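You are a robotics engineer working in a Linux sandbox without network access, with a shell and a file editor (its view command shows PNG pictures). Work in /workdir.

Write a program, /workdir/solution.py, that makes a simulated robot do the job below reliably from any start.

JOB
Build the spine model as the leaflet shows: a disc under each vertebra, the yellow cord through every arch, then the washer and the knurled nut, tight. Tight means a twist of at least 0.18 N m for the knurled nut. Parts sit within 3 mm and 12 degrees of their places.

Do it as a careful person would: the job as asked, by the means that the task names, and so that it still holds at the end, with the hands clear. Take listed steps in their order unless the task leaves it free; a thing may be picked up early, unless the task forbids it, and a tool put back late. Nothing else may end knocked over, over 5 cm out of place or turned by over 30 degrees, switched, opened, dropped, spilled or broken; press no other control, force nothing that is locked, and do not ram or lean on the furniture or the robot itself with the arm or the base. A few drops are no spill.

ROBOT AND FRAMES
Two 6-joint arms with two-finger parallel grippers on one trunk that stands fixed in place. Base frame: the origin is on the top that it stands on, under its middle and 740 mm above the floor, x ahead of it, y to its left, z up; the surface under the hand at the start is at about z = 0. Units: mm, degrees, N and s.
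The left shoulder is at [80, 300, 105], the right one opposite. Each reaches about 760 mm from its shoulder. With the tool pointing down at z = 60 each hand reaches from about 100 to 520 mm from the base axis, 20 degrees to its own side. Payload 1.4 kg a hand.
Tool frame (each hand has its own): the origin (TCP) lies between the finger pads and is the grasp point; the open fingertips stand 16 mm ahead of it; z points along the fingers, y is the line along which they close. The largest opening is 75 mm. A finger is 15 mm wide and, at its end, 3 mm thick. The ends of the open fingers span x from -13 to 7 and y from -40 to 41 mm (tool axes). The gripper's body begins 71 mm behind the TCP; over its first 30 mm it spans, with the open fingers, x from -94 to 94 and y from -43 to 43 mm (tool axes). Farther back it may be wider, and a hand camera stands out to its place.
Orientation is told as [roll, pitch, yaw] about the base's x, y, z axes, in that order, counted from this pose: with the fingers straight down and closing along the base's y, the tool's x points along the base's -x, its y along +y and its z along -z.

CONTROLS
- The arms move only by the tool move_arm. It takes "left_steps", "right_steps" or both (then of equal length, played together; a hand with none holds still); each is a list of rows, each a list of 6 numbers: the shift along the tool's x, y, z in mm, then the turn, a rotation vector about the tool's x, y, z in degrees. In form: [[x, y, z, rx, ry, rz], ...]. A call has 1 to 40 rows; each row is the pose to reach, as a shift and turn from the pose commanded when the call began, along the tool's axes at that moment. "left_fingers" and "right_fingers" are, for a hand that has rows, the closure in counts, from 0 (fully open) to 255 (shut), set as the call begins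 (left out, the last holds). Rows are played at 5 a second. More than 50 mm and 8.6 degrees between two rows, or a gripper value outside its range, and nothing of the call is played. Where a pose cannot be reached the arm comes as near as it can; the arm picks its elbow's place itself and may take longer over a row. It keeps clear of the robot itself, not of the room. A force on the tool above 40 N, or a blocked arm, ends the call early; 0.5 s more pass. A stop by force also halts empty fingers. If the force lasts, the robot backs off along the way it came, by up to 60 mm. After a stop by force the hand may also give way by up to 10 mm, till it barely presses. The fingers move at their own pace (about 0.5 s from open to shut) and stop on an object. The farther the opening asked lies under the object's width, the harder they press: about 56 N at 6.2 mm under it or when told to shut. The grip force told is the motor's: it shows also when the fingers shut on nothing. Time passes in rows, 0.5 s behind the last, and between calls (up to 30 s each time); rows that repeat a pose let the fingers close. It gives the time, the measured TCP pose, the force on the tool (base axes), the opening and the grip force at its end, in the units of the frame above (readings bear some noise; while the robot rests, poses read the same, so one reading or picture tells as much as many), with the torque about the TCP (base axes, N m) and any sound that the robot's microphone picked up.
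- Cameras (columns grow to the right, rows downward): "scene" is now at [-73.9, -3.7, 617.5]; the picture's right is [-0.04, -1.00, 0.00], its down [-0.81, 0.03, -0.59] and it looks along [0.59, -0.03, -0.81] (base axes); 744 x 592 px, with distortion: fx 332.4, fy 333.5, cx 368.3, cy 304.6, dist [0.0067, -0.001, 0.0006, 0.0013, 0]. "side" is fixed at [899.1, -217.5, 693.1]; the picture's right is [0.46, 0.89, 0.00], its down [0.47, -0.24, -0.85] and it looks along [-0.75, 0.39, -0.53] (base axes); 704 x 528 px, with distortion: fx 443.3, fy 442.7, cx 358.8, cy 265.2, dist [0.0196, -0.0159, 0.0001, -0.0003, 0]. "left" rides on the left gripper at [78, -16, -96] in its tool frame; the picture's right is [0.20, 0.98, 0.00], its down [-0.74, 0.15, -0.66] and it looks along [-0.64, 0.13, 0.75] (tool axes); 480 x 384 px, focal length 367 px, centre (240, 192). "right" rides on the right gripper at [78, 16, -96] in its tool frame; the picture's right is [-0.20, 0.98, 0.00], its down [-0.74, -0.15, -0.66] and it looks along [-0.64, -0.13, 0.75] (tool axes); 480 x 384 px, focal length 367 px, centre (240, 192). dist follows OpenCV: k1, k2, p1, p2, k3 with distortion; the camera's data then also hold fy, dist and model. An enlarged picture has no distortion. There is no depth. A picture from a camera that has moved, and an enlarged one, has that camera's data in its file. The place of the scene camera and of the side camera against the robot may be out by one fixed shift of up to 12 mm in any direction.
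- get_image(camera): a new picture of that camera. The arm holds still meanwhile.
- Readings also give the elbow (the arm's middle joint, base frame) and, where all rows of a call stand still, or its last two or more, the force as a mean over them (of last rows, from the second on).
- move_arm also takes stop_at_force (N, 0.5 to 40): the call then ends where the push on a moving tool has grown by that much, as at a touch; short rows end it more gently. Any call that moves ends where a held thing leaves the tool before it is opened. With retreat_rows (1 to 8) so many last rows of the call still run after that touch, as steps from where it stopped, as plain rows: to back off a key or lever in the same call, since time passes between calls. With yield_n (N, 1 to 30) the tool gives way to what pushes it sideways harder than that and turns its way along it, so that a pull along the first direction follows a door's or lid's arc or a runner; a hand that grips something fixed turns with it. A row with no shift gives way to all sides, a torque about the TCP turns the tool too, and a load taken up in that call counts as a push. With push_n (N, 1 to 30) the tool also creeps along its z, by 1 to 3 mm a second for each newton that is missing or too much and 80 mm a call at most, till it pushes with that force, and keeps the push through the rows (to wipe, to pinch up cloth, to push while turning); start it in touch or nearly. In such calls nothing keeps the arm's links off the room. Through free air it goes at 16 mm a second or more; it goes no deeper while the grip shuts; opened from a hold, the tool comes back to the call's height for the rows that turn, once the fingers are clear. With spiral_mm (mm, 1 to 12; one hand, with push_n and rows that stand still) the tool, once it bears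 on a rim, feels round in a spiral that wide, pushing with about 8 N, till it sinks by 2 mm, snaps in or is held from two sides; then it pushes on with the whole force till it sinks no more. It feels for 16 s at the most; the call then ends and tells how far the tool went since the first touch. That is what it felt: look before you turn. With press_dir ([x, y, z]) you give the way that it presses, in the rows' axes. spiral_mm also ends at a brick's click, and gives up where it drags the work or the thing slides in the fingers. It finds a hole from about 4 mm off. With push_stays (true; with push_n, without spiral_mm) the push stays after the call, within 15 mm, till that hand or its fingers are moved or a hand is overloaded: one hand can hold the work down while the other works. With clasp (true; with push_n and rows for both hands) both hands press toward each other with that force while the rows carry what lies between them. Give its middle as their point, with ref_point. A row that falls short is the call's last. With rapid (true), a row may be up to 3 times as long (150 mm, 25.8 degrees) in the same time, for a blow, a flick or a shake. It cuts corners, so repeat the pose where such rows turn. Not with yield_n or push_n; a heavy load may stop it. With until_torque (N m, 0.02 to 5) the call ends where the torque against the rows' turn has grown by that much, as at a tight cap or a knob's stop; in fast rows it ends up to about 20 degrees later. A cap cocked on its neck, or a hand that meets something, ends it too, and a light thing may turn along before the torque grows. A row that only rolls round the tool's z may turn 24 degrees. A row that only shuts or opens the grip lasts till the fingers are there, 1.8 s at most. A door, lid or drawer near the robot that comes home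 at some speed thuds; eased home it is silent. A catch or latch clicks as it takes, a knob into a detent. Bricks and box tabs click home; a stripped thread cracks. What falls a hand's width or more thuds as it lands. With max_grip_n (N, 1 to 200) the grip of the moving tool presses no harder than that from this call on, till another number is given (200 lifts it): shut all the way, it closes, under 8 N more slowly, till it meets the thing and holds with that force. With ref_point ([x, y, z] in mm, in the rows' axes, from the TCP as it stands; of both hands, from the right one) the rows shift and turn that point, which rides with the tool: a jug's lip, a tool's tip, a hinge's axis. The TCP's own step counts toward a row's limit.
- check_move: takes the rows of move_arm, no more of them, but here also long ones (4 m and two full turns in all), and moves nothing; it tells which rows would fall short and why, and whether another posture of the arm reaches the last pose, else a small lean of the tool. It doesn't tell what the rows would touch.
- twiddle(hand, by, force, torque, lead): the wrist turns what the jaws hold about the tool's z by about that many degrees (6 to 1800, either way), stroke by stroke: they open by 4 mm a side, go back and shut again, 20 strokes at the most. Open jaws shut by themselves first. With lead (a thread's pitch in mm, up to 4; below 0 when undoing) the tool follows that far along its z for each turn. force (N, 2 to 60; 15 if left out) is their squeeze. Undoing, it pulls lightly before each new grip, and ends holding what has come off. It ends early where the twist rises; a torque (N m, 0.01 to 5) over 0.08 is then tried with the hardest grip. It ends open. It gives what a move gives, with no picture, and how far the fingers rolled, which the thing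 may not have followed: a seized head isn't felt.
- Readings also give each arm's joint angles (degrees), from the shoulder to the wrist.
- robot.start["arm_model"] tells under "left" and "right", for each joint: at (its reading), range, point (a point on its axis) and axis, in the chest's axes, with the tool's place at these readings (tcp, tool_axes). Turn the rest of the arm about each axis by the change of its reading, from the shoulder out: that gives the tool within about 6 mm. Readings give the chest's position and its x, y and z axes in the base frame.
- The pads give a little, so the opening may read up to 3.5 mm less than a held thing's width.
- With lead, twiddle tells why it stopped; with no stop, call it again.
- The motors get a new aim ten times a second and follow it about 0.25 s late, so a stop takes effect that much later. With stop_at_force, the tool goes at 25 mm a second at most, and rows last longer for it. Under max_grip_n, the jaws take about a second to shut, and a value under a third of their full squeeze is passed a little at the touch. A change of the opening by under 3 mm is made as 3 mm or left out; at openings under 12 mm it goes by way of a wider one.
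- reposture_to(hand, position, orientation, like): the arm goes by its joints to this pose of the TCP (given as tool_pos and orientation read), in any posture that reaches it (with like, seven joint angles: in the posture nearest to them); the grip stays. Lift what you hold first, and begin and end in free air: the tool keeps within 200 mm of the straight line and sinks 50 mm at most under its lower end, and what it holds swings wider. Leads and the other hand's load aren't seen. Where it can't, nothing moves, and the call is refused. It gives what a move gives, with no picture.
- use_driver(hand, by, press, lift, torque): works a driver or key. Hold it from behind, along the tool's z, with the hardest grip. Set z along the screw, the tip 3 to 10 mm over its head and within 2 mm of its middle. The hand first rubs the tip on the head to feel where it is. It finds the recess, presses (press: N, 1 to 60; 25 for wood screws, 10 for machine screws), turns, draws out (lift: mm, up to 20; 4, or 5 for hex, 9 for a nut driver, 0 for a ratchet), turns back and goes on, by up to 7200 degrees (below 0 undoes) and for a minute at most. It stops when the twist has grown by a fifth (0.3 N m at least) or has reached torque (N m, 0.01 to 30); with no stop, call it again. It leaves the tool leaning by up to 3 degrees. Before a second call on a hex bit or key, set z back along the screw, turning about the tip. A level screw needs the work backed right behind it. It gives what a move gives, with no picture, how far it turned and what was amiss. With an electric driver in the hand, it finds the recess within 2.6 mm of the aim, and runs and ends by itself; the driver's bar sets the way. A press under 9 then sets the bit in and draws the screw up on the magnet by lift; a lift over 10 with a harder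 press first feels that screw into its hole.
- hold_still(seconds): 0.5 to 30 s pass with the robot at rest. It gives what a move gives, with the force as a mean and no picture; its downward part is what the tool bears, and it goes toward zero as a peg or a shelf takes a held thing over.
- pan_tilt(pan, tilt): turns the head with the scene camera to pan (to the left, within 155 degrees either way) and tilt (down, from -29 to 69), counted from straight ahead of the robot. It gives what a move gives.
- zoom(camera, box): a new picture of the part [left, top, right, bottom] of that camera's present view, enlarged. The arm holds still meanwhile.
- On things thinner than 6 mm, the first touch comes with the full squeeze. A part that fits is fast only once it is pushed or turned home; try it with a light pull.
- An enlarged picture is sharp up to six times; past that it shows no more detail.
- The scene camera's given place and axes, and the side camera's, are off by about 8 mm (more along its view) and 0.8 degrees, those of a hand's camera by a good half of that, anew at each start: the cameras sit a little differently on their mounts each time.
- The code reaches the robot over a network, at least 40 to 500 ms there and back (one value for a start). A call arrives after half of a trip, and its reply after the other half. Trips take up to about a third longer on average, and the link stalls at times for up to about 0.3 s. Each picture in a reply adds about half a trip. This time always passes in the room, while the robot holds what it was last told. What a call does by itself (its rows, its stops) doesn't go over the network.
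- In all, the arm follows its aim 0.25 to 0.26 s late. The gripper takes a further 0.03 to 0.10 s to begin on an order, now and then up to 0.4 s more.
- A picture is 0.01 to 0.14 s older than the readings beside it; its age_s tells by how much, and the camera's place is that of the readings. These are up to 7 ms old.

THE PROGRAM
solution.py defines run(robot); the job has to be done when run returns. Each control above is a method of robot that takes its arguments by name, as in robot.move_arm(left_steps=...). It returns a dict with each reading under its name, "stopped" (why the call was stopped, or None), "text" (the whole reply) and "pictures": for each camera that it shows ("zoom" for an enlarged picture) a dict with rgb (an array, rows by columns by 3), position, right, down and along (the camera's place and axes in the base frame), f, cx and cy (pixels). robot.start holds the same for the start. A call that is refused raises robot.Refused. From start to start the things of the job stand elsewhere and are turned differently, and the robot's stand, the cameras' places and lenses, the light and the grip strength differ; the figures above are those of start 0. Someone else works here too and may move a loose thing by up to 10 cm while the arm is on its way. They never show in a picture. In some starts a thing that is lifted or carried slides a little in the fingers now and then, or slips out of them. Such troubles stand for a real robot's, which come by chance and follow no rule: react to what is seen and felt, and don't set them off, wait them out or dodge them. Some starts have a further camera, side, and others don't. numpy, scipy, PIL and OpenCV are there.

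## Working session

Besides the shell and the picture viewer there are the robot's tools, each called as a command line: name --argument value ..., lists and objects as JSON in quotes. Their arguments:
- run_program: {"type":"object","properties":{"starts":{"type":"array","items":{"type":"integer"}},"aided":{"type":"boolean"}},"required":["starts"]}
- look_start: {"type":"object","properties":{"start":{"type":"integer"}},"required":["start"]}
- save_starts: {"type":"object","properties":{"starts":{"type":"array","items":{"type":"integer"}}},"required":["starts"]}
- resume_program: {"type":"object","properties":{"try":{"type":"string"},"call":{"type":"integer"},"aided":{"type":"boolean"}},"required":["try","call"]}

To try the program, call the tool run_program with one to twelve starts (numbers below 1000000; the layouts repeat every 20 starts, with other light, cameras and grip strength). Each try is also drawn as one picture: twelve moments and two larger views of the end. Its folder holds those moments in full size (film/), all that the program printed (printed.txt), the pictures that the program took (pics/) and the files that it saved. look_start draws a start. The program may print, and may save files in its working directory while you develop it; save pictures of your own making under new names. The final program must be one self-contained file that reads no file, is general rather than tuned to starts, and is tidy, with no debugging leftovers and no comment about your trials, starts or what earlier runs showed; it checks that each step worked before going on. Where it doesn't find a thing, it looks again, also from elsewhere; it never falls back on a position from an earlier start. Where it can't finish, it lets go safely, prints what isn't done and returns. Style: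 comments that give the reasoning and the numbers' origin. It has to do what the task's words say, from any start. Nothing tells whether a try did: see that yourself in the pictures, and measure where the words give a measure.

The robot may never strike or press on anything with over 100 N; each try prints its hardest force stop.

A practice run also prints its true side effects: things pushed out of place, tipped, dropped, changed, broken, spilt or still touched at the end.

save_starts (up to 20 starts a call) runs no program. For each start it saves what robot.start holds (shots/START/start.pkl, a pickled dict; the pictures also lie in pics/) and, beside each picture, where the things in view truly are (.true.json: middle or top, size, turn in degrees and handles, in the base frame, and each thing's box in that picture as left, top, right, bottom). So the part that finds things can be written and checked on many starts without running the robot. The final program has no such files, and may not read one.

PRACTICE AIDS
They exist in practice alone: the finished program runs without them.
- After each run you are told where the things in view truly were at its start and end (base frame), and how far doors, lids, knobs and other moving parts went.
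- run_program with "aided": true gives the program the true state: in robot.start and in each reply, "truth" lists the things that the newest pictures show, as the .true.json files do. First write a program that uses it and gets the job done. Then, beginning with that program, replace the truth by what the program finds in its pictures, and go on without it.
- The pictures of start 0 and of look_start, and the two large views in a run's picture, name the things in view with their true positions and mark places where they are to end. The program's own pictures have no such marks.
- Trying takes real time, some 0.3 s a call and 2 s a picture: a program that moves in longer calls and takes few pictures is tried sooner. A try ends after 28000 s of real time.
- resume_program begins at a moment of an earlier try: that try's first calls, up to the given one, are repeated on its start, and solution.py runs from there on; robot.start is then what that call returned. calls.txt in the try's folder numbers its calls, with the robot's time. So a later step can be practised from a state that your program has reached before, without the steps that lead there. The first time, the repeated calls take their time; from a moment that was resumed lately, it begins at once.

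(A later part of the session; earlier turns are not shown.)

```bash
cd /workdir && cat src/60_calibration.py src/70_bench.py
```

```text
# ------------------------------------------------------------- calibration

class Landmark:
    """A point whose place the calibration may change by about doubt (x, y, z)."""

    def __init__(self, place, doubt):
        self.first, self.doubt, self.change = place, np.array(doubt, float), np.zeros(3)

    @property
    def place(self):
        return self.first + self.change


class Calibration:
    """Fits joint offsets, camera mounts and landmarks so that all lines of sight agree."""

    def __init__(self, cameras):
        self.cameras, self.sights, self.fingertips = cameras, [], []

    @staticmethod
    def across(patch, shift):
        """Two directions square to the line of sight, in the camera's axes."""
        ray = unit(patch.point(shift) - patch.eye)
        right = unit(np.cross(ray, UP))
        return np.array([right, np.cross(ray, right)]) @ patch.view.pose[:3, :3]

    def note(self, patch, shift, landmark, ways=2):
        """The patch's centre, which is fixed to the landmark, was seen shifted by this much."""
        self.sights.append((patch.view, self.across(patch, shift)[:ways], landmark, patch.centre - landmark.place))

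    def note_fingertip(self, patch, shift):
        spot = apply(np.linalg.inv(patch.view.camera.arm.pose), patch.centre)
        self.fingertips.append((patch.view, self.across(patch, shift), spot))

    def solve(self):
        # The doubts of joints and mounts are those of the robot's description.
        unknowns = [(camera.arm.offset, np.full(6, 2.5)) for camera in self.cameras if camera.arm]
        unknowns += [(camera.mount, np.array([5, 5, 7, .4, .4, .4]) * (1 if camera.arm else 2)) for camera in self.cameras]
        unknowns += [(mark.change, mark.doubt) for mark in dict.fromkeys(sight[2] for sight in self.sights)]
        views = list(dict.fromkeys(sight[0] for sight in self.sights))
        cuts = np.cumsum([len(doubt) for _, doubt in unknowns])[:-1]

        def misses(x):
            for (value, doubt), share in zip(unknowns, np.split(x, cuts)):
                value[:] = share * doubt
            poses = {view: view.pose for view in views}
            seen = [(across, poses[view], mark.place + extra) for view, across, mark, extra in self.sights]
            seen += [(across, view.local, spot) for view, across, spot in self.fingertips]
            # Play in the joints lets a line of sight stray by about 2 mrad; a false match counts little.
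            angles = np.concatenate([across @ unit((point - pose[:3, 3]) @ pose[:3, :3])
                                     for across, pose, point in seen]) / 0.002
            self.stray = np.median(np.abs(angles)) * 2
            return np.r_[angles / (1 + (angles / 3) ** 2) ** 0.3, x]

        start = np.concatenate([value / doubt for value, doubt in unknowns])
        misses(least_squares(misses, start, method='lm', ftol=1e-4, max_nfev=15 * len(start)).x)


# --------------------------------------------------------------- the bench

class Bench:
    """What is known of the table, and the looking and travelling that keeps it known."""

    def __init__(self, robot):
        self.link = Link(robot)
        self.arms = [Arm(self.link, name) for name in ('left', 'right')]
        self.scene = Camera(self.link, 'scene')
        self.eyes = {arm: Camera(self.link, arm.name, arm) for arm in self.arms}
        self.mat = self.leaflet = self.equipment = self.stand = None
        self.base = None                # the stand's base plate as the scene camera sees it
        self.loose, self.stack = [], []

    def other(self, arm):
        return self.arms[arm is self.arms[0]]

    def things(self, arm, but=()):
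        """All that this arm has to keep clear of, but for some parts or shapes."""
        things = [(POST, np.eye(4)), (CLOTH, self.mat), (EQUIPMENT, self.equipment),
                  (LEAFLET, self.leaflet @ rigid(turn=(0, LEAFLET_LEAN, 0)))]
        things += [(shape, self.stand) for shape in (ROD, CORD, PEDESTAL) if shape not in but]
        things += [(part.kind.shape, part.pose) for part in self.loose + self.stack if part not in but]
        other = self.other(arm)
        return things if other in but else things + [other]

    def screens(self, but=()):
        """Centres and radii of balls that stand for what may hide something from a camera."""
        balls = [(centres[0], radii) for centres, radii in (arm_balls(arm, arm.q[None]) for arm in self.arms)]
        things = [(shape, self.stand) for shape in (ROD, CORD, PEDESTAL) if shape not in but]
        things += [(part.kind.shape, part.pose) for part in self.loose + self.stack if part not in but]
        balls += [(apply(pose, shape.balls[:, :3]), shape.balls[:, 3]) for shape, pose in things]
        return np.vstack([centres for centres, _ in balls]), np.concatenate([radii for _, radii in balls])

    def rest(self, arm):
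        """A posture swung outward and high, clear of the mat and of the scene camera's view of it."""
        azimuth = 55 * arm.side
        return arm.ik(hand_pose(arm.points[0] * [1, 1, 0] + 230 * level(azimuth) + 260 * UP, 45, azimuth))[0]

    def make_way(self, arm, postures, margin=10.0):
        """Send the other arm to rest if it is near these postures of this one."""
        other = self.other(arm)
        if arms_apart(arm, postures, other, other.q, load=arm.load).min() < margin:
            other.follow(find_way(other, self.rest(other), self.things(other)))

    def go(self, arm, posture, margin=14.0):
        """Travel to a posture by a free way."""
        self.make_way(arm, posture[None])
        if np.abs(posture - arm.q).max() > 0.5:
            arm.follow(find_way(arm, posture, self.things(arm), margin), 120 if arm.load else 170)

    def vantages(self, arm, point, wishes, margin=20.0, but=()):
        """Those postures that are free and from which the hand's camera sees a point.

        A wish is (distance, tilt, azimuth, dip); dip is the angle by which the point is to
        appear under the fingertips.
        """
        eye = self.eyes[arm].local[:3, 3]
        poses = []
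        for distance, tilt, azimuth, dip in wishes:
            ray = apply(rigid(turn=(0, dip, 0)), unit([FINGER_EDGE, 0, 16] - eye))
            poses.append(hand_pose(point, tilt, azimuth) @ rigid(-eye - distance * ray))
        postures, room = arm.ik(np.array(poses))
        postures = postures[room > 4]
        if len(postures):
            postures = postures[clearance(arm, postures, self.things(arm, but), load=arm.load) >= margin]
        return postures

    def get_ready(self):
        """Raise and swing out both arms, find everything on the table, and calibrate on it."""
        for arm in self.arms:
            if self.stand is None and arm.pose[2, 3] < 150:
                arm.slide(hand_pose(arm.pose[:3, 3] + [-20, 0, 70], 25, 0))
            arm.follow(find_way(arm, self.rest(arm), [] if self.stand is None else self.things(arm)))
        plan = self.overview()
        self.find_surroundings(plan)
        fit, base = self.find_base(plan, 0)
        view = self.scene.look(base[:3, 3] + 200 * UP, 90)
        ways = [base @ rigid(turn=yaw * UP) @ rigid((-BASE_BEHIND, 0, -BASE_TOP / 2)) for yaw in (0, 90, 180, 270)]
        fits = [find_cord_tip(view, apply(stand, CORD_TIP), 10, 1.5)[1] for stand in ways]
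        log('base', fit, base[:3, 3], 'cord', np.array(fits))
        if min(fit, max(fits)) < 0.25:
            raise Trouble('the stand is not to be seen')
        self.stand = ways[np.argmax(fits)]
        self.loose = []
        self.calibrate(self.survey(plan), view)
        self.find_surroundings(plan)
        self.base = self.find_base(plan, bearing(self.stand[:3, 0]))[1]

    def find_surroundings(self, plan):
        mat = rounded(MAT_HALF, 12), (-2, 1, 1)
        score, rough = find_plate(plan, (330, 10, MAT_TOP), *mat, range(-25, 26), 130, 0.4)
        if score < 0.25:
            raise Trouble('the mat is not to be seen')
        self.mat = find_plate(plan, rough[:3, 3], *mat, bearing(rough[:3, 0]) + np.arange(-0.6, 0.7, 0.3), 4, 0.8)[1]
        behind = self.mat @ rigid((MAT_HALF[0] + 30, 0, -MAT_TOP))
        self.leaflet = find_leaflet(self.scene.look(apply(behind, [20, -160, 40]), 130), behind)
        self.equipment = find_equipment(plan, self.mat)
        log('mat', score, self.mat[:3, 3], bearing(self.mat[:3, 0]), apply(np.linalg.inv(self.mat), [self.leaflet[:3, 3], self.equipment[:3, 3]]).ravel())

    def find_base(self, plan, yaw):
        """Fit and pose of the stand's square base plate, turned by about this yaw."""
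        plate = np.vstack([rounded([BASE_HALF] * 2, 20) + side * BASE_TOP / 2 * UP for side in (-1, 1)]), NUT.tone
        rough = find_plate(plan, apply(self.mat, BASE_TOP / 2 * UP), *plate, yaw + np.arange(-45, 45, 3), 200, 0.6)[1]
        return find_plate(plan, rough[:3, 3], *plate, bearing(rough[:3, 0]) + np.arange(-3, 3.1, 0.5), 5, 1.2)

    def move_stand(self, motion):
        self.stand = motion @ self.stand
        for part in self.stack:
            part.pose = motion @ part.pose

    def ground(self, points, margin=0.0):
        """The height of table, mat or base plate under points; the margin widens the upper ones."""
        on_base = np.abs(apply(np.linalg.inv(self.stand), points) - [BASE_BEHIND, 0, 0])[..., :2].max(axis=-1)
        return MAT_TOP * (inside_mat(self.mat, points) > -margin) + BASE_TOP * (on_base < BASE_HALF + margin)

    def resting(self, sighting):
        """The sighted part at the height at which it can rest."""
        part, balls = sighting.part, sighting.kind.shape.balls
        above_lowest = part.top[2] - (apply(part.pose, balls[:, :3])[:, 2] - balls[:, 3]).min()
        for height in (MAT_TOP + BASE_TOP, MAT_TOP, 0):
            part = sighting.at_height(height + above_lowest)
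            # A level part that overlaps an edge lies on top of it; a leaning one has its low side down below.
            if self.ground(part.place, part.kind.radius - 5 if part.slope < 5 else -25) >= height:
                return part

    def overview(self):
        """Six enlargements by the scene camera that cover all that the arms can reach ahead."""
        return Plan([self.scene.look([x, y, MAT_TOP], 150) for x in (250, 520) for y in (-240, 20, 280)])

    def survey(self, plan):
        """Look in a plan for the parts that are neither stacked nor known; gives the new sightings."""
        found = {}
        for kind in VERTEBRAE + [DISC, NUT, WASHER]:
            placed = self.loose + self.stack + [arm.load[0] for arm in self.arms if arm.load]
            missing = ORDER.count(kind) - sum(part.kind is kind for part in placed)
            taken = np.array([part.place for part in self.loose] + [self.stand[:3, 3]])
            tops = candidates(plan, kind, self.mat, self.leaflet) if missing else []
            tops = [top for top in tops if np.linalg.norm((taken - top)[:, :2], axis=1).min() > 26 and top[0] > 130
                    and EQUIPMENT.distance(apply(np.linalg.inv(self.equipment), [top]))[0] > -5]
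            sightings = []
            for top in tops[:missing + 3]:
                sighting = Sighting(plan.view_of(top), Part(kind, np.eye(4)).with_top(top), 8, 1.2, self.screens())
                if kind in VERTEBRAE:
                    find_yaw(sighting)
                if sighting.convinces(0.15):
                    find_attitude([sighting], sighting.score < 0.55 or inside_mat(self.mat, top) < 25)
                show(kind.name + ('+' if sighting.convinces() else '-'), sighting)
                # Edge-on, a flat part would fit any straight line.
                if sighting.convinces() and sighting.part.pose[:3, 2] @ sighting.patch.axes[2] < -0.3:
                    sightings.append(sighting)
                if sum(sighting.score > 0.62 for sighting in sightings) == missing:
                    break
            for sighting in sorted(sightings, key=lambda s: -s.score)[:missing]:
                self.loose.append(self.resting(sighting))
                found[self.loose[-1]] = sighting
                log('found', kind.name, sighting.score, self.loose[-1].place, self.loose[-1].yaw, self.loose[-1].slope)
        return found

    def review(self):
        """Rest both arms, forget the parts that are no longer where they were, and seek them anew."""
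        for arm in self.arms:
            self.go(arm, self.rest(arm))
        plan = self.overview()
        fit, base = self.find_base(plan, bearing(self.base[:3, 0]))
        motion = base @ np.linalg.inv(self.base)
        log('base', fit, (base - self.base)[:3, 3], turn_of(motion)[2])
        # The plate's place and turn repeat to within 1 mm and 1 degree.
        if fit > 0.4 and max(np.linalg.norm((base - self.base)[:3, 3]), abs(turn_of(motion)[2])) > 2.5:
            self.base = base
            self.move_stand(motion)
        for part in list(self.loose):
            sighting = Sighting(plan.view_of(part.top), part, 5, 1.2, self.screens([part]))
            if sighting.shown > 0.7 and not sighting.convinces():
                show('gone ' + part.kind.name, sighting)
                self.loose.remove(part)
        self.survey(plan)

    def search(self, kind):
        """Seek a missing part, if need be with the hands' cameras, which see behind the stand and the arms."""
        self.review()
        behind = apply(np.linalg.inv(self.mat), self.stand[:3, 3]) * [0, 1, 0] + [120, 0, 0]
        for x, y in ((None, None), (0, 130), (-170, 60), (100, 250), (-100, 280)):
            for arm in self.arms:
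                if any(part.kind is kind for part in self.loose):
                    return
                point = apply(self.mat, behind if x is None else [x, y * arm.side, 0])
                wishes = [(distance, tilt, bearing(point - arm.points[0]) - swing * arm.side, 15)
                          for swing in (25, 0) for distance in (280, 240) for tilt in (5, 20, 35)]
                for posture in self.vantages(arm, point, wishes, but=[self.other(arm)])[:1]:
                    self.go(arm, posture)
                    self.survey(Plan([self.eyes[arm].look()]))

    def calibrate(self, sightings, cord_view):
        """Look at the parts and the stand from many postures, and fit arms and cameras to that."""
        fit = Calibration([self.scene, *self.eyes.values()])
        marks = {part: Landmark(part.top, (15, 15, 0.3 if inside_mat(self.mat, part.place) > 25 else 6))
                 for part in sightings}
        cord = Landmark(apply(self.stand, CORD_TIP), (15, 15, 1.0))
        for part, sighting in sightings.items():
            fit.sights.append((sighting.patch.view, fit.across(sighting.patch, sighting.shift), marks[part], 0))
        from_scene = list(fit.sights)

        def measure(view, screens, reach, scale):
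            screens = apply(view.pose, screens[0]), screens[1]
            for part, mark in marks.items():
                if view.camera.arm and view.border(mark.place) > 8:
                    sighting = Sighting(view, part.with_top(mark.place), reach, scale, screens)
                    if sighting.shown > 0.75 and sighting.convinces():
                        fit.note(sighting.patch, sighting.sharpen(1.0, [UP]).shift, mark)
            if view.border(cord.place) > 8:
                patch, score, shift = find_cord_tip(view, cord.place, reach, scale * 1.5, screens)
                if score > 0.55:
                    fit.note(patch, shift, cord)

        views = [(cord_view, (np.zeros((0, 3)), np.zeros(0)))]
        measure(*views[0], 10, 1.0)
        for arm in self.arms:
            for count, (point, wishes) in enumerate(self.calibration_looks(arm)):
                # Until a few looks are in, the hand may be 25 mm from where it is thought to be.
                margin = 35 if count < 3 else 22
                postures = self.vantages(arm, point, wishes, margin)
                if not len(postures):
                    log('no vantage', count)
                    continue
                self.go(arm, postures[0], margin)
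                view = self.eyes[arm].look()
                if not any(tip[0].camera.arm is arm for tip in fit.fingertips):
                    self.measure_fingertips(arm, fit)
                centres, radii = arm_balls(arm, arm.q[None])
                views.append((view, (apply(np.linalg.inv(view.pose), centres[0]), radii)))
                measure(*views[-1], 45 if count < 2 else 20, 0.8)
                fit.solve()
                log('cal', count, arm.pose[:3, 3], len(fit.sights), fit.stray, arm.offset, self.eyes[arm].mount)
            self.go(arm, self.rest(arm))
        # With all roughly right, every picture is measured anew and finely, now the rod too.
        fit.sights = from_scene
        for view, screens in views:
            measure(view, screens, 4, 2.0)
        fit.solve()
        near = self.stand[:3, 3] + cord.change * [1, 1, 0]
        cuts = [rod_patch(view, near, low, low + 50, 8, 2.5, (apply(view.pose, screens[0]), screens[1]))
                for view, screens in views[1:] for low in (SEAT + 10, ROD_TOP - 70)
                if view.border(near + np.outer([low, low + 50], UP)).min() > 10]
        rod = Landmark(near, (15, 15, 1.0))
        agreed = find_rod(cuts, near, 8) - near
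        for patch, outline in cuts:
            expected = np.array([agreed @ patch.axes[0], 0])
            score, shift = patch.locate(outline + np.r_[expected, 0, 0, 0, 0], (1.6, 0))
            show('rod', patch, outline, expected + shift, score)
            if score > 0.5:
                fit.note(patch, expected + shift, rod, ways=1)
        fit.solve()
        log('cal', len(fit.sights), fit.stray, *[(a.offset, self.eyes[a].mount) for a in self.arms], self.scene.mount)
        log('rod', rod.place, 'cord', cord.place - rod.place, bearing(cord.place - rod.place))
        if fit.stray > 4 or min(sum(sight[0].camera.arm is arm for sight in fit.sights) for arm in self.arms) < 12:
            raise Trouble('the arms could not be calibrated')
        self.stand = rigid([*rod.place[:2], MAT_TOP], bearing(cord.place - rod.place) * UP)
        for part, mark in marks.items():
            part.pose = part.with_top(mark.place).pose

    def calibration_looks(self, arm):
        """Points and wishes for looks that spread over the postures which the job needs."""
        foot = self.stand[:3, 3]
        ahead = bearing(foot - arm.points[0])
        near = apply(self.mat, [0, 140 * arm.side, 0])
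        looks = [(foot + 100 * UP, 310, 30, ahead + swing * arm.side) for swing in (0, -25, 35)]
        looks += [(near, 260, tilt, azimuth * arm.side) for tilt, azimuth in ((5, 10), (0, -100), (30, -30), (42, -50))]
        looks += [(foot + 190 * UP, 215, 45, ahead + swing * arm.side) for swing in (-35, 0, 35)]
        return [(point, [(distance + more, tilt + lean, azimuth, dip) for dip in (0, 10, 18)
                         for more in (0, 30, -25) for lean in (0, 8)]) for point, distance, tilt, azimuth in looks]

    def measure_fingertips(self, arm, fit):
        """The fingertips, seen at two openings, tie the camera to the fingers."""
        for width in (22, 75):
            arm.open_to(width)
            for side in (-1, 1):
                view = self.eyes[arm].look(apply(arm.pose, [4, side * width / 2, 10]), 22)
                patch, score, shift = find_fingertip(view, arm, side)
                if score > 0.4:
                    fit.note_fingertip(patch, shift)
        fit.solve()
```

```bash
cd /workdir && cat src/80_hands.py src/92_nut.py src/95_run.py; cat harness.py; cat t12.py t13.py
```

```text
# ------------------------------------------------------- picking parts up

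# The arms reach the rod's top only with the fingers leaning by 40 degrees or more, and
# past 48 the hand's camera comes too near the mat while they pick.
THREADING_TILTS, ALL_TILTS = (45, 41), (-25, -12, 0, 15, 30, 45)
SQUEEZE = 25.0          # firm enough for parts of a few dozen grams
LEEWAY = 14.0           # the fingers open this much wider than the part
STAND_OFF = 50.0        # from here the hand still passes over a lying vertebra


def grip_pose(tilt, azimuth, above=0.5):
    """The tool in a part's frame: fingertips beside the hole, this far above the underside."""
    pose = hand_pose(0 * UP, tilt, azimuth)
    lowest = apply(pose, FINGERTIP + [FINGER_EDGE, 0, 16])[:, 2].min()
    # An upright finger meets the part with the middle of its end, a leaning one with its corner.
    touching = apply(pose, [FINGER_EDGE - np.interp(tilt, [-25, 0, 45], [10, 5.5, 0.7]), 0, 15.4])
    return moved(pose, [-touching[0], -touching[1], above - lowest])


def gripped_width(kind, grip):
    return 2 * np.linalg.norm(kind.half_axes * grip[:2, 1])


def askew(grip):
    """By how many degrees the jaws are turned from a vertebra's widest span."""
    return abs(wrap(2 * heading(grip))) / 2


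def grips_for(kind, tilts):
    """Grips that suit a part. A vertebra's body is oval, and its processes leave little room."""
    if kind not in VERTEBRAE:
        return [grip_pose(tilt, azimuth, 5.0 if kind is NUT else 0.3) for tilt in tilts for azimuth in range(0, 360, 10)]
    grips = []
    for tilt in tilts:
        for azimuth in np.add.outer([0, 180], np.arange(-30, 31, 5)).flat:
            for above in (0.5, 5, 9):
                grip = grip_pose(tilt, azimuth, above)
                balls = np.vstack([hand_balls(1, gripped_width(kind, grip) + more) for more in (4, LEEWAY)])
                if (kind.shape.distance(apply(grip, balls[:, :3])) - balls[:, 3]).min() > 1.9:
                    grips.append(grip)
                    break
    return grips


def drawn_back(pose, distance):
    """The tool on its way to or from a grip, on which the part stays in its camera's view."""
    return moved(pose, distance * unit(0.5 * UP - pose[:3, 2]))


class Handler(Bench):
    """Picks up and puts down loose parts."""

    def __init__(self, robot):
        super().__init__(robot)
        self.failed = []                # arm and tool pose of each grip that did not work

    def rate_grips(self, arm, part, pose, grips, leeway=LEEWAY):
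        """How well each grip can be made on the part in this pose, up to 10; below zero it cannot.

        With less leeway for the fingers, the hand may also come closer to other things.
        """
        rating = np.full(len(grips), -1.0)
        if not grips:
            return rating
        backs = (0, 20, STAND_OFF)
        postures, room = arm.ik(np.array([drawn_back(pose @ grip, back) for grip in grips for back in backs]))
        room = room.reshape(-1, len(backs)).min(axis=1) - 3
        postures = postures[np.repeat(room > 0, len(backs))]
        if len(postures):
            width = 2 * part.kind.radius + leeway
            gaps = clearance(arm, postures, self.things(arm, [part, self.other(arm)]), width, floor=-99) + 10 - leeway
            # Only the slim fingertips may brush the mat or the table.
            centres, radii = arm_balls(arm, postures, width)
            ground = MAT_TOP * (inside_mat(self.mat, centres) > -radii) + np.where(radii > 5, 6, -2.5)
            gaps[(centres[..., 2] - radii < ground).any(axis=1)] = -1
            rating[room > 0] = np.minimum(np.minimum(gaps.reshape(-1, len(backs)).min(axis=1), room[room > 0]), 10)
        # Stretched out, the arm sags and follows badly, so that is a last resort.
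        rating = np.minimum(rating, max(0.5, (575 - np.linalg.norm(pose[:3, 3] - arm.points[0])) / 3))
        for pose_then in (pose_then for arm_then, pose_then in self.failed if arm_then is arm):
            differ = np.linalg.inv(pose_then) @ pose @ np.array(grips)
            rating[(np.linalg.norm(differ[:, :3, 3], axis=1) < 12) & (np.linalg.norm(turn_of(differ), axis=1) < 18)] = -1
        return rating

    def look_at(self, arm, part, reach):
        """Measure a lying part with this hand's camera, and note where it is."""
        view = self.eyes[arm].look(part.top, part.kind.shape.high[1] + reach + 8)
        sighting = Sighting(view, part, reach, 1.5, self.screens([part]))
        if part.kind in VERTEBRAE:
            orient([sighting], [UP], (6, 3))
        show(part.kind.name, sighting)
        if not sighting.convinces(0.45):
            self.loose.remove(part)
            raise Trouble(f'the {part.kind.name} is not where it was')
        sighting = Sighting(view, sighting.part, 1.5, 4.0, self.screens([part]))
        sighting.sharpen(5, np.eye(3) if part.slope > 5 else [UP])
        show(part.kind.name, sighting)
        log('look', part.kind.name, sighting.score, sighting.part.place, sighting.part.place - part.place, wrap(sighting.part.yaw - part.yaw), sighting.part.slope)
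        part.pose = sighting.part.pose

    def pick(self, arm, part, grip, leeway=LEEWAY):
        width = gripped_width(part.kind, grip)
        arm.open_to(width + leeway)
        self.go(arm, arm.ik(drawn_back(part.pose @ grip, STAND_OFF))[0])
        self.look_at(arm, part, 12)
        goal = part.pose @ grip
        self.failed.append((arm, goal))
        arm.slide(drawn_back(goal, 24))
        arm.slide(drawn_back(goal, 8))
        # The fingertips may now touch the mat, so the rest is not used for trimming.
        arm.slide(goal, trim=False)
        log('arrived', arm.pose[:3, 3] - goal[:3, 3])
        if arm.pose[2, 3] - goal[2, 3] > 0.7:
            arm.slide(moved(goal, (goal[2, 3] - arm.pose[2, 3]) * UP), trim=False)
        arm.fingers(255, 7, max_grip_n=SQUEEZE)
        log('gripped', arm.width, width, arm.reading('grasp_force'), arm.pose[:3, 3] - goal[:3, 3])
        # The pads and a disc's rubber give by up to 4 mm.
        if not -6 < arm.width - width < 3:
            arm.open_to(width + leeway)
            arm.slide(drawn_back(goal, STAND_OFF))
            raise Trouble(f'the fingers did not close on the {part.kind.name}')
        self.failed.pop()
        held = np.linalg.inv(arm.pose) @ part.pose
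        held[1, 3] = 0                  # the jaws centre it
        self.loose.remove(part)
        arm.load, arm.grip = (part, held), grip
        arm.slide(drawn_back(arm.pose, STAND_OFF))

    @staticmethod
    def holds(arm):
        """Whether the load is still between the fingers."""
        arm.fingers(255, 5)
        return arm.width > min(arm.load[0].kind.half_axes)

    def let_go(self, arm):
        """Open the fingers and draw them back; gives the part."""
        part, held = arm.load
        part.pose, arm.load = arm.pose @ held, None
        arm.open_to(gripped_width(part.kind, np.linalg.inv(held)) + LEEWAY - 3)
        arm.slide(drawn_back(arm.pose, STAND_OFF))
        return part

    def put_down(self, arm, pose):
        goal = pose @ np.linalg.inv(arm.load[1])
        self.go(arm, arm.ik(drawn_back(goal, STAND_OFF))[0])
        arm.slide(moved(goal, 32 * UP))
        arm.slide(moved(goal, 7 * UP))
        arm.slide(moved(goal, -2 * UP), 30, trim=False)
        self.loose.append(self.let_go(arm))
        self.loose[-1].pose = rigid([*self.loose[-1].place[:2], pose[2, 3]], self.loose[-1].yaw * UP)

    def set_aside(self, arm):
        """Lay the held part on a new place, as near as may be to the open middle of this arm's side."""
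        part, grip = arm.load[0], arm.grip
        # However the part has slid or tipped, the hand comes down as it did to pick it up.
        arm.load = part, np.linalg.inv(grip)
        yaws = [swing - heading(grip) for swing in (0, 30, -30)]
        for pose in self.free_poses(arm, part, apply(self.mat, [0, 165 * arm.side, 0]), yaws):
            if np.linalg.norm(pose[:3, 3] - part.place) > 40 and self.rate_grips(arm, part, pose, [grip])[0] > 5:
                return self.put_down(arm, pose)
        self.put_down(arm, part.pose)

    def free_poses(self, arm, part, near, yaws):
        """Poses on the mat where the part can lie clear of all else, the nearest first.

        The yaws are counted from the direction in which the arm reaches out to the place.
        """
        spots = apply(self.mat, [(x, y, 0) for x in range(-120, 121, 30) for y in range(-240, 241, 30)])
        spots = sorted([np.r_[near[:2], MAT_TOP], *spots], key=lambda spot: np.linalg.norm(spot - near))
        balls, things = part.kind.shape.balls, self.things(arm, [part, self.other(arm)])
        for spot in spots:
            for yaw in yaws:
                pose = rigid(spot, (bearing(spot - arm.points[0]) + yaw) * UP)
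                centres = apply(pose, balls[:, :3])
                if inside_mat(self.mat, spot) > 28 and all(
                        (shape.distance(apply(np.linalg.inv(at), centres)) - balls[:, 3]).min() > 10 for shape, at in things):
                    yield pose


# ----------------------------------------------------------------- the nut

# The arms cannot stand a hand upright over the rod, so a leaning hand swings round it;
# this lean leaves the joints the longest swing.
TURNING_TILT = 71.0
TURNING_WIDTH = 46.0
TIGHT = 0.18
STEADYING = 12.0        # so much on its base keeps the stand from turning up to twice TIGHT


class Finisher(Builder):
    """Runs the nut down and tightens it."""

    def at_nut(self, arm, azimuths):
        """Postures, and their room, with the fingers' lower edges on the nut's knurled rim."""
        rim = self.stack[-1].place + 6 * UP
        return arm.ik(np.array([hand_pose(rim, TURNING_TILT, azimuth) @ rigid((-FINGER_EDGE, 0, -6))
                                for azimuth in azimuths]))

    def swing(self, arm, but=()):
        """The azimuths of the longest free stroke, clockwise."""
        azimuths = bearing(self.stand[:3, 3] - arm.points[0]) + np.arange(80, -81, -4)
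        postures, room = self.at_nut(arm, azimuths)
        gaps = clearance(arm, postures, self.things(arm, [ROD, CORD, *self.stack[-3:], *but]), TURNING_WIDTH)
        runs, count = ndimage.label((room > 6) & (gaps > 6))
        return max((azimuths[runs == run + 1] for run in range(count)), key=len, default=azimuths[:0])

    def steadying_pose(self, arm):
        """Where this hand can bear on the base and be least in the way of the other's strokes."""
        other = self.other(arm)
        base = self.stand @ rigid((BASE_BEHIND, 0, BASE_TOP))
        spots = [apply(base @ rigid(turn=yaw * UP), [BASE_HALF - 16, across, 0])
                 for yaw in (0, 90, 180, 270) for across in (-35, -12, 12, 35)]
        poses = np.array([rigid(spot) @ grip_pose(tilt, bearing(spot - arm.points[0]) + swing, 0)
                          for spot in spots for tilt in (48, 38) for swing in (-45, -30, -15, 0, 15, 30, 45)])
        postures, room = arm.ik(poses)
        gaps = clearance(arm, postures, self.things(arm, [PEDESTAL, other]), 14)
        # Lifted by 12 mm, the fingertips' own gap to the base no longer hides that to the pedestal.
        gaps = np.minimum(gaps, clearance(arm, postures, [(PEDESTAL, moved(self.stand, -12 * UP))], 14))
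        usable = (np.minimum(room, arm.ik(np.array([drawn_back(pose, STAND_OFF) for pose in poses]))[1]) > 7) & (gaps > 7)
        if not usable.any():
            raise Trouble('no hand can steady the stand')
        strokes = self.at_nut(other, self.swing(other, [arm])[::2])[0]
        free = [np.clip(arms_apart(other, strokes, arm, posture), 0, 12).sum() for posture in postures[usable]]
        return poses[usable][np.argmax(free + gaps[usable])]

    def steady(self, arm):
        """Hold the stand down; by its own weight alone it would turn along with the nut."""
        goal = self.steadying_pose(arm)
        arm.open_to(14)
        self.go(arm, arm.ik(drawn_back(goal, STAND_OFF))[0])
        arm.slide(moved(goal, 28 * UP))
        arm.slide(moved(goal, 11 * UP))
        before = self.felt(arm, 'force')
        arm.slide(moved(goal, -4 * UP), 20, trim=False)
        arm.press(moved(goal, (arm.pose[2, 3] - goal[2, 3]) * UP), STEADYING)
        log('steady', arm.name, goal[:3, 3], goal[:3, 2], arm.pose[:3, 3] - goal[:3, 3], before, arm.reading('force'))
        if self.felt(arm, 'force') - before < STEADYING / 3:
            raise Trouble('the hand does not bear on the base')

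    def felt(self, arm, what):
        """The upright part of the force or torque; under a hard grip single readings chatter."""
        return np.mean([self.link.call('hold_still', seconds=0.5)[f'{arm.name}_{what}'][2] for _ in range(4)])

    def sight_nut(self, arm):
        """Note where this hand's camera sees the nut; gives its gap to the washer, if both show."""
        washer, nut = self.stack[-2:]
        view = self.eyes[arm].look(nut.place, 30)
        seen = self.sight_stacked(view, nut, (4, 6))
        show('nut', seen)
        if seen.score < 0.45:
            return None
        shift, nut.pose = seen.part.place - nut.place, seen.part.pose
        under = self.sight_stacked(view, washer.with_top(nut.place - 3 * UP), (1, 5))
        show('washer', under)
        log('nut', seen.score, shift, 'washer', under.score, nut.place[2] - under.part.top[2])
        return nut.place[2] - under.part.top[2] if under.score > 0.35 else None

    def spin(self, arm, azimuths):
        """A quick stroke with a light grip, which slips on a seated nut; tells whether it ran freely."""
        arm.fingers(255, 6, max_grip_n=12)
        try:
            arm.follow(self.at_nut(arm, azimuths)[0], 190, trim=False, until_torque=0.25)
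        except Trouble:
            return False
        return True

    def tighten(self, arm, azimuths, wanted):
        """A stroke with the hardest grip, in small steps until the twist is as wanted; gives the most felt."""
        # Coming clockwise with open fingers shows what the joints' friction adds to the reading.
        arm.follow(self.at_nut(arm, azimuths[:3])[0], trim=False)
        friction = self.felt(arm, 'torque')
        arm.fingers(255, 7, max_grip_n=200)
        twists = [0.0]
        # The twist grows by about 0.03 N m a step.
        for azimuth in np.arange(azimuths[2] - 6, azimuths[-1], -6):
            arm.play(self.at_nut(arm, azimuth + np.array([4, 2, 0]))[0], trim=False)
            twists.append(self.felt(arm, 'torque') - friction)
            if np.mean(twists[-2:]) > wanted:
                break
        log('tighten', friction, np.array(twists), arm.width, arm.reading('grasp_force'))
        return np.convolve(twists, [0.5, 0.5]).max()

    def turn_nut(self, arm):
        azimuths = self.swing(arm)
        log('swing', arm.name, azimuths[:1], azimuths[-1:])
        if len(azimuths) < 10:
            raise Trouble('there is no room to turn the nut')
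        middle = arm.fk(self.at_nut(arm, [azimuths.mean()])[0][0])
        arm.open_to(TURNING_WIDTH)
        arm.follow(find_way(arm, arm.ik(drawn_back(middle, 40))[0], self.things(arm)))
        arm.slide(middle)

        def swing_to(azimuth):
            now = azimuth + wrap(heading(arm.pose) - azimuth)
            arm.follow(self.at_nut(arm, np.linspace(now, azimuth, 25))[0], 190)

        gaps = []
        for azimuth in (azimuths.mean(), azimuths[-1], azimuths[0]):
            swing_to(azimuth)
            gaps.append(self.sight_nut(arm))
        gaps = [gap for gap in gaps if gap is not None]
        to_go = 360 / PITCH * (np.median(gaps) if gaps else self.stack[-1].place[2] - self.stack[-2].top[2])
        # The twist is aimed half as high again as asked; a weaker grip that slips first settles for less.
        wanted, free = 1.5 * TIGHT, True
        for _ in range(int((to_go + 900) / np.ptp(azimuths)) + 5):
            swing_to(azimuths[0])
            if free and to_go > 0:
                twist, free = 0, self.spin(arm, azimuths)
            else:
                twist = self.tighten(arm, azimuths, wanted)
                free = twist < TIGHT * 2 / 3
            turn, width = wrap(azimuths[0] - heading(arm.pose)), arm.width
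            log('stroke', to_go, turn, width, free, twist)
            arm.open_to(TURNING_WIDTH)
            if abs(width - 2 * NUT.radius + 1.5) > 4:
                raise Trouble('the fingers did not close on the nut')
            if twist > wanted:
                swing_to(azimuths.mean())
                if (self.sight_nut(arm) or 0) > 2.5:
                    raise Trouble('the nut binds above the washer')
                return
            if twist > TIGHT * 2 / 3:
                wanted = max(wanted - 0.03, 1.15 * TIGHT)
            self.stack[-1].pose = moved(self.stack[-1].pose, -np.clip(to_go, 0, turn) / 360 * PITCH * UP)
            to_go -= turn
        raise Trouble('the nut does not get tight')

    def screw_down(self):
        """One hand steadies the stand while the other turns the nut."""
        arm = max(self.arms, key=lambda arm: len(self.swing(arm, [self.other(arm)])))
        try:
            self.steady(self.other(arm))
            checkpoint(self)
            self.turn_nut(arm)
        finally:
            arm.open_to(TURNING_WIDTH)
            for hand in (arm, self.other(arm)):
                if np.linalg.norm((hand.pose - self.stand)[:2, 3]) < 90:
                    hand.slide(drawn_back(moved(hand.pose, 10 * UP), 30), trim=False)


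# --------------------------------------------------------- the whole job

class Job(Finisher):
    """Takes the steps in order, and after a setback looks at everything anew and tries again."""

    def persist(self, step, tries):
        holds = []
        for left in reversed(range(tries)):
            checkpoint(self)
            try:
                if holds:
                    self.recover(holds)
                return step()
            except Trouble as trouble:
                log('TROUBLE', trouble)
                if not left:
                    raise
                holds.append([arm for arm in self.arms if arm.load])

    def recover(self, holds):
        """Find out how things stand; holds lists the arms that had a load at each setback so far."""
        for arm in holds[-1]:
            if not self.holds(arm):
                if np.linalg.norm((arm.pose - self.stand)[:2, 3]) < 25:
                    self.settle(arm)
                arm.load = None
            elif sum(arm in then for then in holds) % 2:
                return
            else:
                # A hold that has failed twice is given up for a new one.
                self.set_aside(arm)
        self.review()

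    def prepare(self):
        try:
            self.get_ready()
        except Trouble:
            self.get_ready()

    def build(self):
        for count, kind in enumerate(ORDER):
            self.persist(lambda: len(self.stack) > count or self.add(kind), 8)
        self.persist(self.screw_down, 4)

    def withdraw(self):
        """Lay down what is still held, and take both hands clear."""
        for arm in self.arms:
            with suppress(Trouble):
                if arm.load:
                    self.set_aside(arm)
            with suppress(Trouble):
                self.go(arm, self.rest(arm))


def run(robot):
    job = Job(robot)
    try:
        job.prepare()
        job.build()
    except Trouble as trouble:
        log('GAVE UP', trouble)
        missing = [kind.name for kind in ORDER[len(job.stack):]]
        print(f'Not done: {trouble}. Still to go on: {", ".join(missing) or "nothing"}; the nut is not tight.')
    if job.stand is not None:
        job.withdraw()

# ---- dev harness
import pickle as _pickle, time as _time, traceback as _tb
np.set_printoptions(precision=2, suppress=True, linewidth=220)
_out = open('out.txt', 'w')
_state = {'n': _RESUME[0] if _RESUME else 0, 'clock': 0}
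def log(*a):
    _out.write('[%d %.0fs] ' % (_state['n'], _state['clock']) + ' '.join('%.2f' % b if isinstance(b, (float, np.floating)) else str(b) for b in a) + '\n'); _out.flush()
_T0 = _time.time()
class _Stop(BaseException): pass
class _Proxy:
    def __init__(s, robot):
        s.robot = robot; s.start = robot.start; s.Refused = robot.Refused
        s.file = open('replay.pkl', 'wb'); s.keep('start', {'first': _state['n']}, robot.start)
    def keep(s, name, kw, r):
        r = dict(r); r['wall'] = _time.time() - _T0
        r['pictures'] = {k: {**p, 'rgb': cv2.imencode('.jpg', p['rgb'], [cv2.IMWRITE_JPEG_QUALITY, 97, cv2.IMWRITE_JPEG_SAMPLING_FACTOR, cv2.IMWRITE_JPEG_SAMPLING_FACTOR_444])[1]} for k, p in (r.get('pictures') or {}).items()}
        _pickle.dump((name, kw, r), s.file); s.file.flush()
    def __getattr__(s, name):
        def f(**kw):
            if _time.time() - _T0 > 60 * globals().get('MINUTES', 40): raise _Stop('real time is up')
            try: r = getattr(s.robot, name)(**kw)
            except s.robot.Refused as e:
                s.keep(name, kw, {'refused': str(e)}); raise
            _state['n'] += 1; _state['clock'] = r.get('clock', _state['clock']); s.keep(name, kw, r); return r
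        return f
def checkpoint(job):
    with open('states.pkl', 'ab') as f: _pickle.dump((_state['n'], _freeze(job)), f)
    log('checkpoint')
_run = run
def run(robot):
    t = _time.process_time()
    try:
        if _RESUME:
            import base64
            resume(_thaw(base64.b64decode(_RESUME[1]), _Proxy(robot)))
        else: _run(_Proxy(robot))
    except Exception: log(_tb.format_exc()); print('CRASH')
    except _Stop as e: log('STOP', e); print('STOP', e)
    log('cpu', _time.process_time() - t, 'wall', _time.time() - _T0)
"""run the present sight_hole on recorded line-ups; prints the implied tool target (should be constant)"""
from ds import *
import sys,re,dev
k=int(sys.argv[1]); dev._state['shown']=f'/tmp/shown{k}.pkl'; os.system(f'rm -f /tmp/shown{k}.pkl'); quiet.add('seen')
for run in (sys.argv[2:] or RUNS)[k::2]:
    T=[(int(m[1]),m[2]) for l in open(f'runs/{run}/out.txt') if (m:=re.match(r'\[(\d+) \d+s\] (lower.*|TROUBLE.*|seated.*)',l))]
    for call,job,arm,S in episodes(run):
        kind=arm.load[0].kind; L=[]
        def look(*a,**kw): return next(S)[1]
        for e in job.eyes.values(): e.look=look
        why=''
        try:
            back=look(); 
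            def across(a,f=[None]): return f[0]
            cur=[look()]; job.look_across=lambda a:cur[0]
            job.sight_side(arm,back,(16,.75*kind.height+5))
            while True:
                cur[0]=look(); b=job.sight_hole(arm,back)
                ax=np.array([np.cross(arm.pose[:3,1],UP),arm.pose[:3,1]]); now=arm.pose@arm.load[1]
                if not L: h0=arm.load[1]
                L.append([*(ax@b),*(ax@((arm.pose@h0)[:3,3]-b)),*(ax@turn_of(now@np.linalg.inv(arm.pose@h0))),(now-arm.pose@h0)[2,3]])
        except StopIteration: pass
        except Trouble as t: why=str(t)
        ev=[t for n,t in T if n>call][:2]; z=[float(re.findall(r'-?\d+\.?\d*',t)[3]) for t in ev if t.startswith('lower')] if ev and ev[0].startswith('lower') else []
        res='----' if not z else 'TIP ' if z[0]>9 else 'LEDG' if max(z)>20 else 'ok  '
        if L:
            L=np.array(L); print(res,run[9:],call,kind.name[:3],arm.name[0],'last',L[-1,:2].round(1),'spread',np.ptp(L[:,2:],axis=0).round(1),'seq',np.hypot(*L[:,:2].T).round(1),why,flush=True)
        elif why: print(res,run[9:],call,kind.name[:3],why)
import sys,re,numpy as np,collections
S=collections.defaultdict(list)
for l in sys.stdin:
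    w=l.split(); m=re.search(r'last \[([^\]]*)\]',l)
    if not m or 'the' in l: print(l,end=''); continue
    if w[0]=='----': continue
    b=np.array(m[1].split(),float); S[w[0],w[3] if w[3] in('dis','was','nut') else 'ver'].append(b)
    if np.hypot(*b)>1.5: print(l,end='')
for k,v in sorted(S.items()): print(k,len(v),np.mean(v,0).round(2),np.std(v,0).round(2))
```

```bash
cd /workdir && sed -n '/def look_across/,/def thread/p' src_033/90_job.py; cat ds.py; cat show.py
```

```text
    def look_across(self, arm):
        half = 0.6 * arm.load[0].kind.shape.high[0] + 34
        return self.eyes[self.other(arm)].look(self.on_rod(ROD_TOP + 5)[:3, 3], half)

    def sight_held(self, view, part, reach, across, backdrop=None):
        """A held part as a view shows it, the view's level cross axis, and how far along it hole and rod are apart.

        Part and rod are in one picture, so errors of the camera's own place cancel.
        """
        screens = self.screens([ROD, CORD, *self.stack])
        bare = np.clip(self.seat + 3, ROD_TOP - 36, ROD_TOP - 14)
        patch, outline = rod_patch(view, self.stand[:3, 3], bare, ROD_TOP - 3, 12, 5.0, screens)
        score, shift = locate_rod(patch, outline, 12)
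        show('rod', patch, outline, shift, score)
        if score < 0.35:
            raise Trouble('the rod is not where it was')
        # The cameras disagree by some mm; the stand's place is kept near their mean.
        self.move_stand(rigid((score > 0.55) * shift[0] / 4 * patch.axes[0]))
        expected = part.with_top(part.top + bool(backdrop) * shift[0] * patch.axes[0])
        rough = Sighting(view, expected, reach, 2.0, screens, backdrop)
        # The black nut's lean cannot be told against the black fingers, and its bore forgives 7 degrees.
        axes = np.eye(3)[:0 if part.kind is NUT else 2 + (part.kind in VERTEBRAE)]
        if rough.score < 0.5 and across > 0.5 and len(axes):
            # Seen nearly edge-on, a lean toward the camera looks like one away from it,
            # so only a turn within the picture is tried.
            orient([rough], [unit(patch.axes[2] * [1, 1, 0]), *axes[2:]], (5, 2))
        show('rough', rough)
        if rough.score < 0.25:
            raise Trouble(f'the {part.kind.name} does not sit right in the fingers')
        fine = Sighting(view, rough.part, (min(across, 1), 1), 4.0, screens).sharpen(across, axes, 3, across)
        show('fine', fine)
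        log('seen', view.camera.name, rough.score, fine.part.place - part.place, turn_of(fine.part.pose @ np.linalg.inv(part.pose)), 'rod', score, shift[0])
        cross_axis = unit(np.cross(patch.point(shift) - patch.eye, UP))
        return fine.part, cross_axis, cross_axis @ (fine.part.place - patch.point(shift))

    def sight_side(self, arm, backdrop, reach):
        """As sight_held, by the other hand, which sees how the part has slid and tipped between the jaws."""
        part = Part(arm.load[0].kind, arm.pose @ arm.load[1])
        seen, side_on, ahead = self.sight_held(self.look_across(arm), part, reach, 1.0, backdrop)
        jaws, along = arm.pose[:3, 1], np.cross(arm.pose[:3, 1], UP)
        place = part.place + along * (ahead - side_on @ (part.place - self.stand[:3, 3])) / (side_on @ along)
        # The two arms disagree on heights by up to 4 mm, and the jaws hold the part midway.
        higher = seen.place[2] - part.place[2]
        place += (higher - np.clip(higher, -4, 4)) * UP + (arm.pose[:3, 3] - place) @ jaws * jaws
        seen.pose = moved(seen.pose, place - seen.place)
        arm.load = arm.load[0], np.linalg.inv(arm.pose) @ seen.pose
        return seen, side_on, ahead

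    def sight_hole(self, arm, backdrop):
        """Note how the part sits in the fingers, and give how far its hole stands beside the rod."""
        kind = arm.load[0].kind
        seen, side_on, ahead = self.sight_side(arm, backdrop, (7, 6))
        # The fingertips hide a small part's sides from their own camera, but they hold it midway.
        across = 1.0 if kind in VERTEBRAE else 0.3
        view = self.eyes[arm].look(seen.place - 8 * UP, 0.4 * kind.shape.high[0] + 30)
        own, head_on, aside = self.sight_held(view, seen, (2.5 * across, kind.height / 4 + 2), across)
        # Each camera is believed on the lean that it sees as a turn of its picture.
        differ, sights = turn_of(seen.pose @ np.linalg.inv(own.pose)), np.cross([side_on, head_on], UP)
        turn = np.linalg.solve([*sights, UP], [sights[0] @ differ, 0, differ[2] / 2])
        arm.load = arm.load[0], np.linalg.inv(arm.pose) @ turned(own.pose, turn, own.place)
        return np.linalg.solve([side_on, head_on, UP], [ahead, aside, 0])

    def line_up(self, arm):
        """Bring the held part just over the rod; gives the tool's pose that sets it on the tip."""
        kind, held = arm.load[0].kind, arm.load[1]
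        if kind not in VERTEBRAE:
            # A round part's own x axis is free, so it is renamed to suit the best grip.
            swing = heading(np.linalg.inv(held)) - heading(self.threading_grips(arm, kind)[0])
            arm.load = arm.load[0], held @ rigid(turn=swing * UP)
        hover = self.on_rod(ROD_TOP + HOVER) @ np.linalg.inv(arm.load[1])
        # The room behind the rod is full of look-alikes, so it is first pictured with the part held high.
        self.go(arm, arm.ik(hand_pose(hover[:3, 3] + 35 * UP, 55, heading(hover)))[0])
        self.watch(arm)
        checkpoint(self)
        backdrop = self.look_across(arm)
        arm.slide(hover)
        # On its way the part may have slid by most of its height.
        self.sight_side(arm, backdrop, (16, 0.75 * kind.height + 5))
        arm.slide(moved(hover, (self.on_rod(ROD_TOP + 14) - hover @ arm.load[1])[:3, 3]))
        for count, gap in enumerate((9, 6, 5, 4, 4, 4, 4)):
            beside = self.sight_hole(arm, backdrop)
            now = arm.pose @ arm.load[1]
            turn = turn_of(self.stand @ np.linalg.inv(now)) * [1, 1, kind in VERTEBRAE]
            # The holes leave 0.75 mm and 3 degrees of play, and the rod's end is chamfered.
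            goal = turned(arm.pose, turn * (np.linalg.norm(turn) > (2 if count else 1)), now[:3, 3])
            goal = moved(goal, (MAT_TOP + ROD_TOP - now[2, 3]) * UP - beside)
            log('beside', beside, turn, now[2, 3] - MAT_TOP - ROD_TOP)
            if count and np.linalg.norm(beside) < 0.4 + 0.1 * count and np.linalg.norm(turn) < 3:
                return goal
            arm.slide(moved(goal, gap * UP))
        raise Trouble(f'the {kind.name} does not come over the rod')

    def thread(self, arm):
"""line-up episodes of a run, replayed without the program's decisions: yields (call, job, arm, backdrop, view)"""
from dev import *
import re
def episodes(run,kinds=None):
    R=Replay(run); C=R.calls; first=C[0][1].get('first',0)
    idx=[0]+[i for i in range(1,len(C)) if 'refused' not in C[i][2]]
    for call,blob in dict(stream(f'/workdir/runs/{run}/states.pkl')).items():
        if call-first+1>=len(idx): continue
        i=idx[call-first+1]
        job=_thaw(blob,R); arm=next((a for a in job.arms if a.load),None)
        if arm is None or C[i][0]!='zoom' or C[i][1]['camera']!=job.other(arm).name: continue
        if kinds and arm.load[0].kind not in kinds: continue
        yield call,job,arm,steps(job,arm,C,i,call)
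def steps(job,arm,C,i,n):
    moves=0
    while i<len(C):
        name,kw,r=C[i]; i+=1
        if 'refused' in r: continue
        n+=1; _state['n']=n; r=decode(r); job.link.reply={**job.link.reply,**r}
        if name=='zoom':
            if kw['camera']=='scene': return
            moves=0; cam=next(c for c in job.eyes.values() if c.name==kw['camera'])
            yield n,View(cam,r['pictures']['zoom'])
        else:
            moves+=1; arm.update()
            if moves>1 or job.other(arm).name+'_steps' in kw: return
from dev import _thaw,_state
RUNS=[f'033_start{n}' for n in (1,22,24,25,27,29,30,33,34,36)]

_shown=[]
def show(tag, patch, outline=None, shift=(0, 0), score=0):
    if isinstance(patch, Sighting): patch, outline, shift, score = patch.patch, patch.outline, patch.shift, patch.score
    k = 300 / patch.rgb.shape[0]
    im = patch.rgb[:, :, ::-1].copy(); im[patch.shown == 0, 2] //= 2
    im = cv2.resize(im, (300, 300), interpolation=cv2.INTER_CUBIC if k > 1 else cv2.INTER_AREA)
    if outline is not None:
        for p in (((outline[::(2 if len(outline) > 120 else 1), :2] + shift) * patch.scale + patch.half + .5) * k).astype(int):
            if 0 <= p.min() and p.max() < 300: im[p[1], p[0]] = (0, 255, 255) if im[p[1], p[0]].mean() < 150 else (0, 0, 255)
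    cv2.putText(im, '%d %s %.2f (%.1f %.1f)' % (_state['n'], tag, score, *shift), (2, 12), 0, .42, (255, 0, 255), 1)
    with open(_state.get('shown', 'shown.pkl'), 'ab') as f: _pickle.dump((_state['n'], tag, cv2.imencode('.jpg', im, [cv2.IMWRITE_JPEG_QUALITY, 92])[1]), f)

import io as _io, zlib as _zlib
def _freeze(job):
    class P(_pickle.Pickler):
        def persistent_id(s, o):
            if isinstance(o, type) and globals().get(o.__name__) is o: return ('g', o.__name__)
            if isinstance(o, Kind): return ('k', o.name)
            if o is job.link.robot: return ('r', '')
            if isinstance(o, np.ndarray) and o.size > 20000: return ('n', '')
    f = _io.BytesIO(); P(f).dump(job); return _zlib.compress(f.getvalue())
def _thaw(blob, robot):
    class U(_pickle.Unpickler):
        def persistent_load(s, p):
            return globals()[p[1]] if p[0] == 'g' else next(k for k in ORDER if k.name == p[1]) if p[0] == 'k' else robot if p[0] == 'r' else None
    return U(_io.BytesIO(_zlib.decompress(blob))).load()
```

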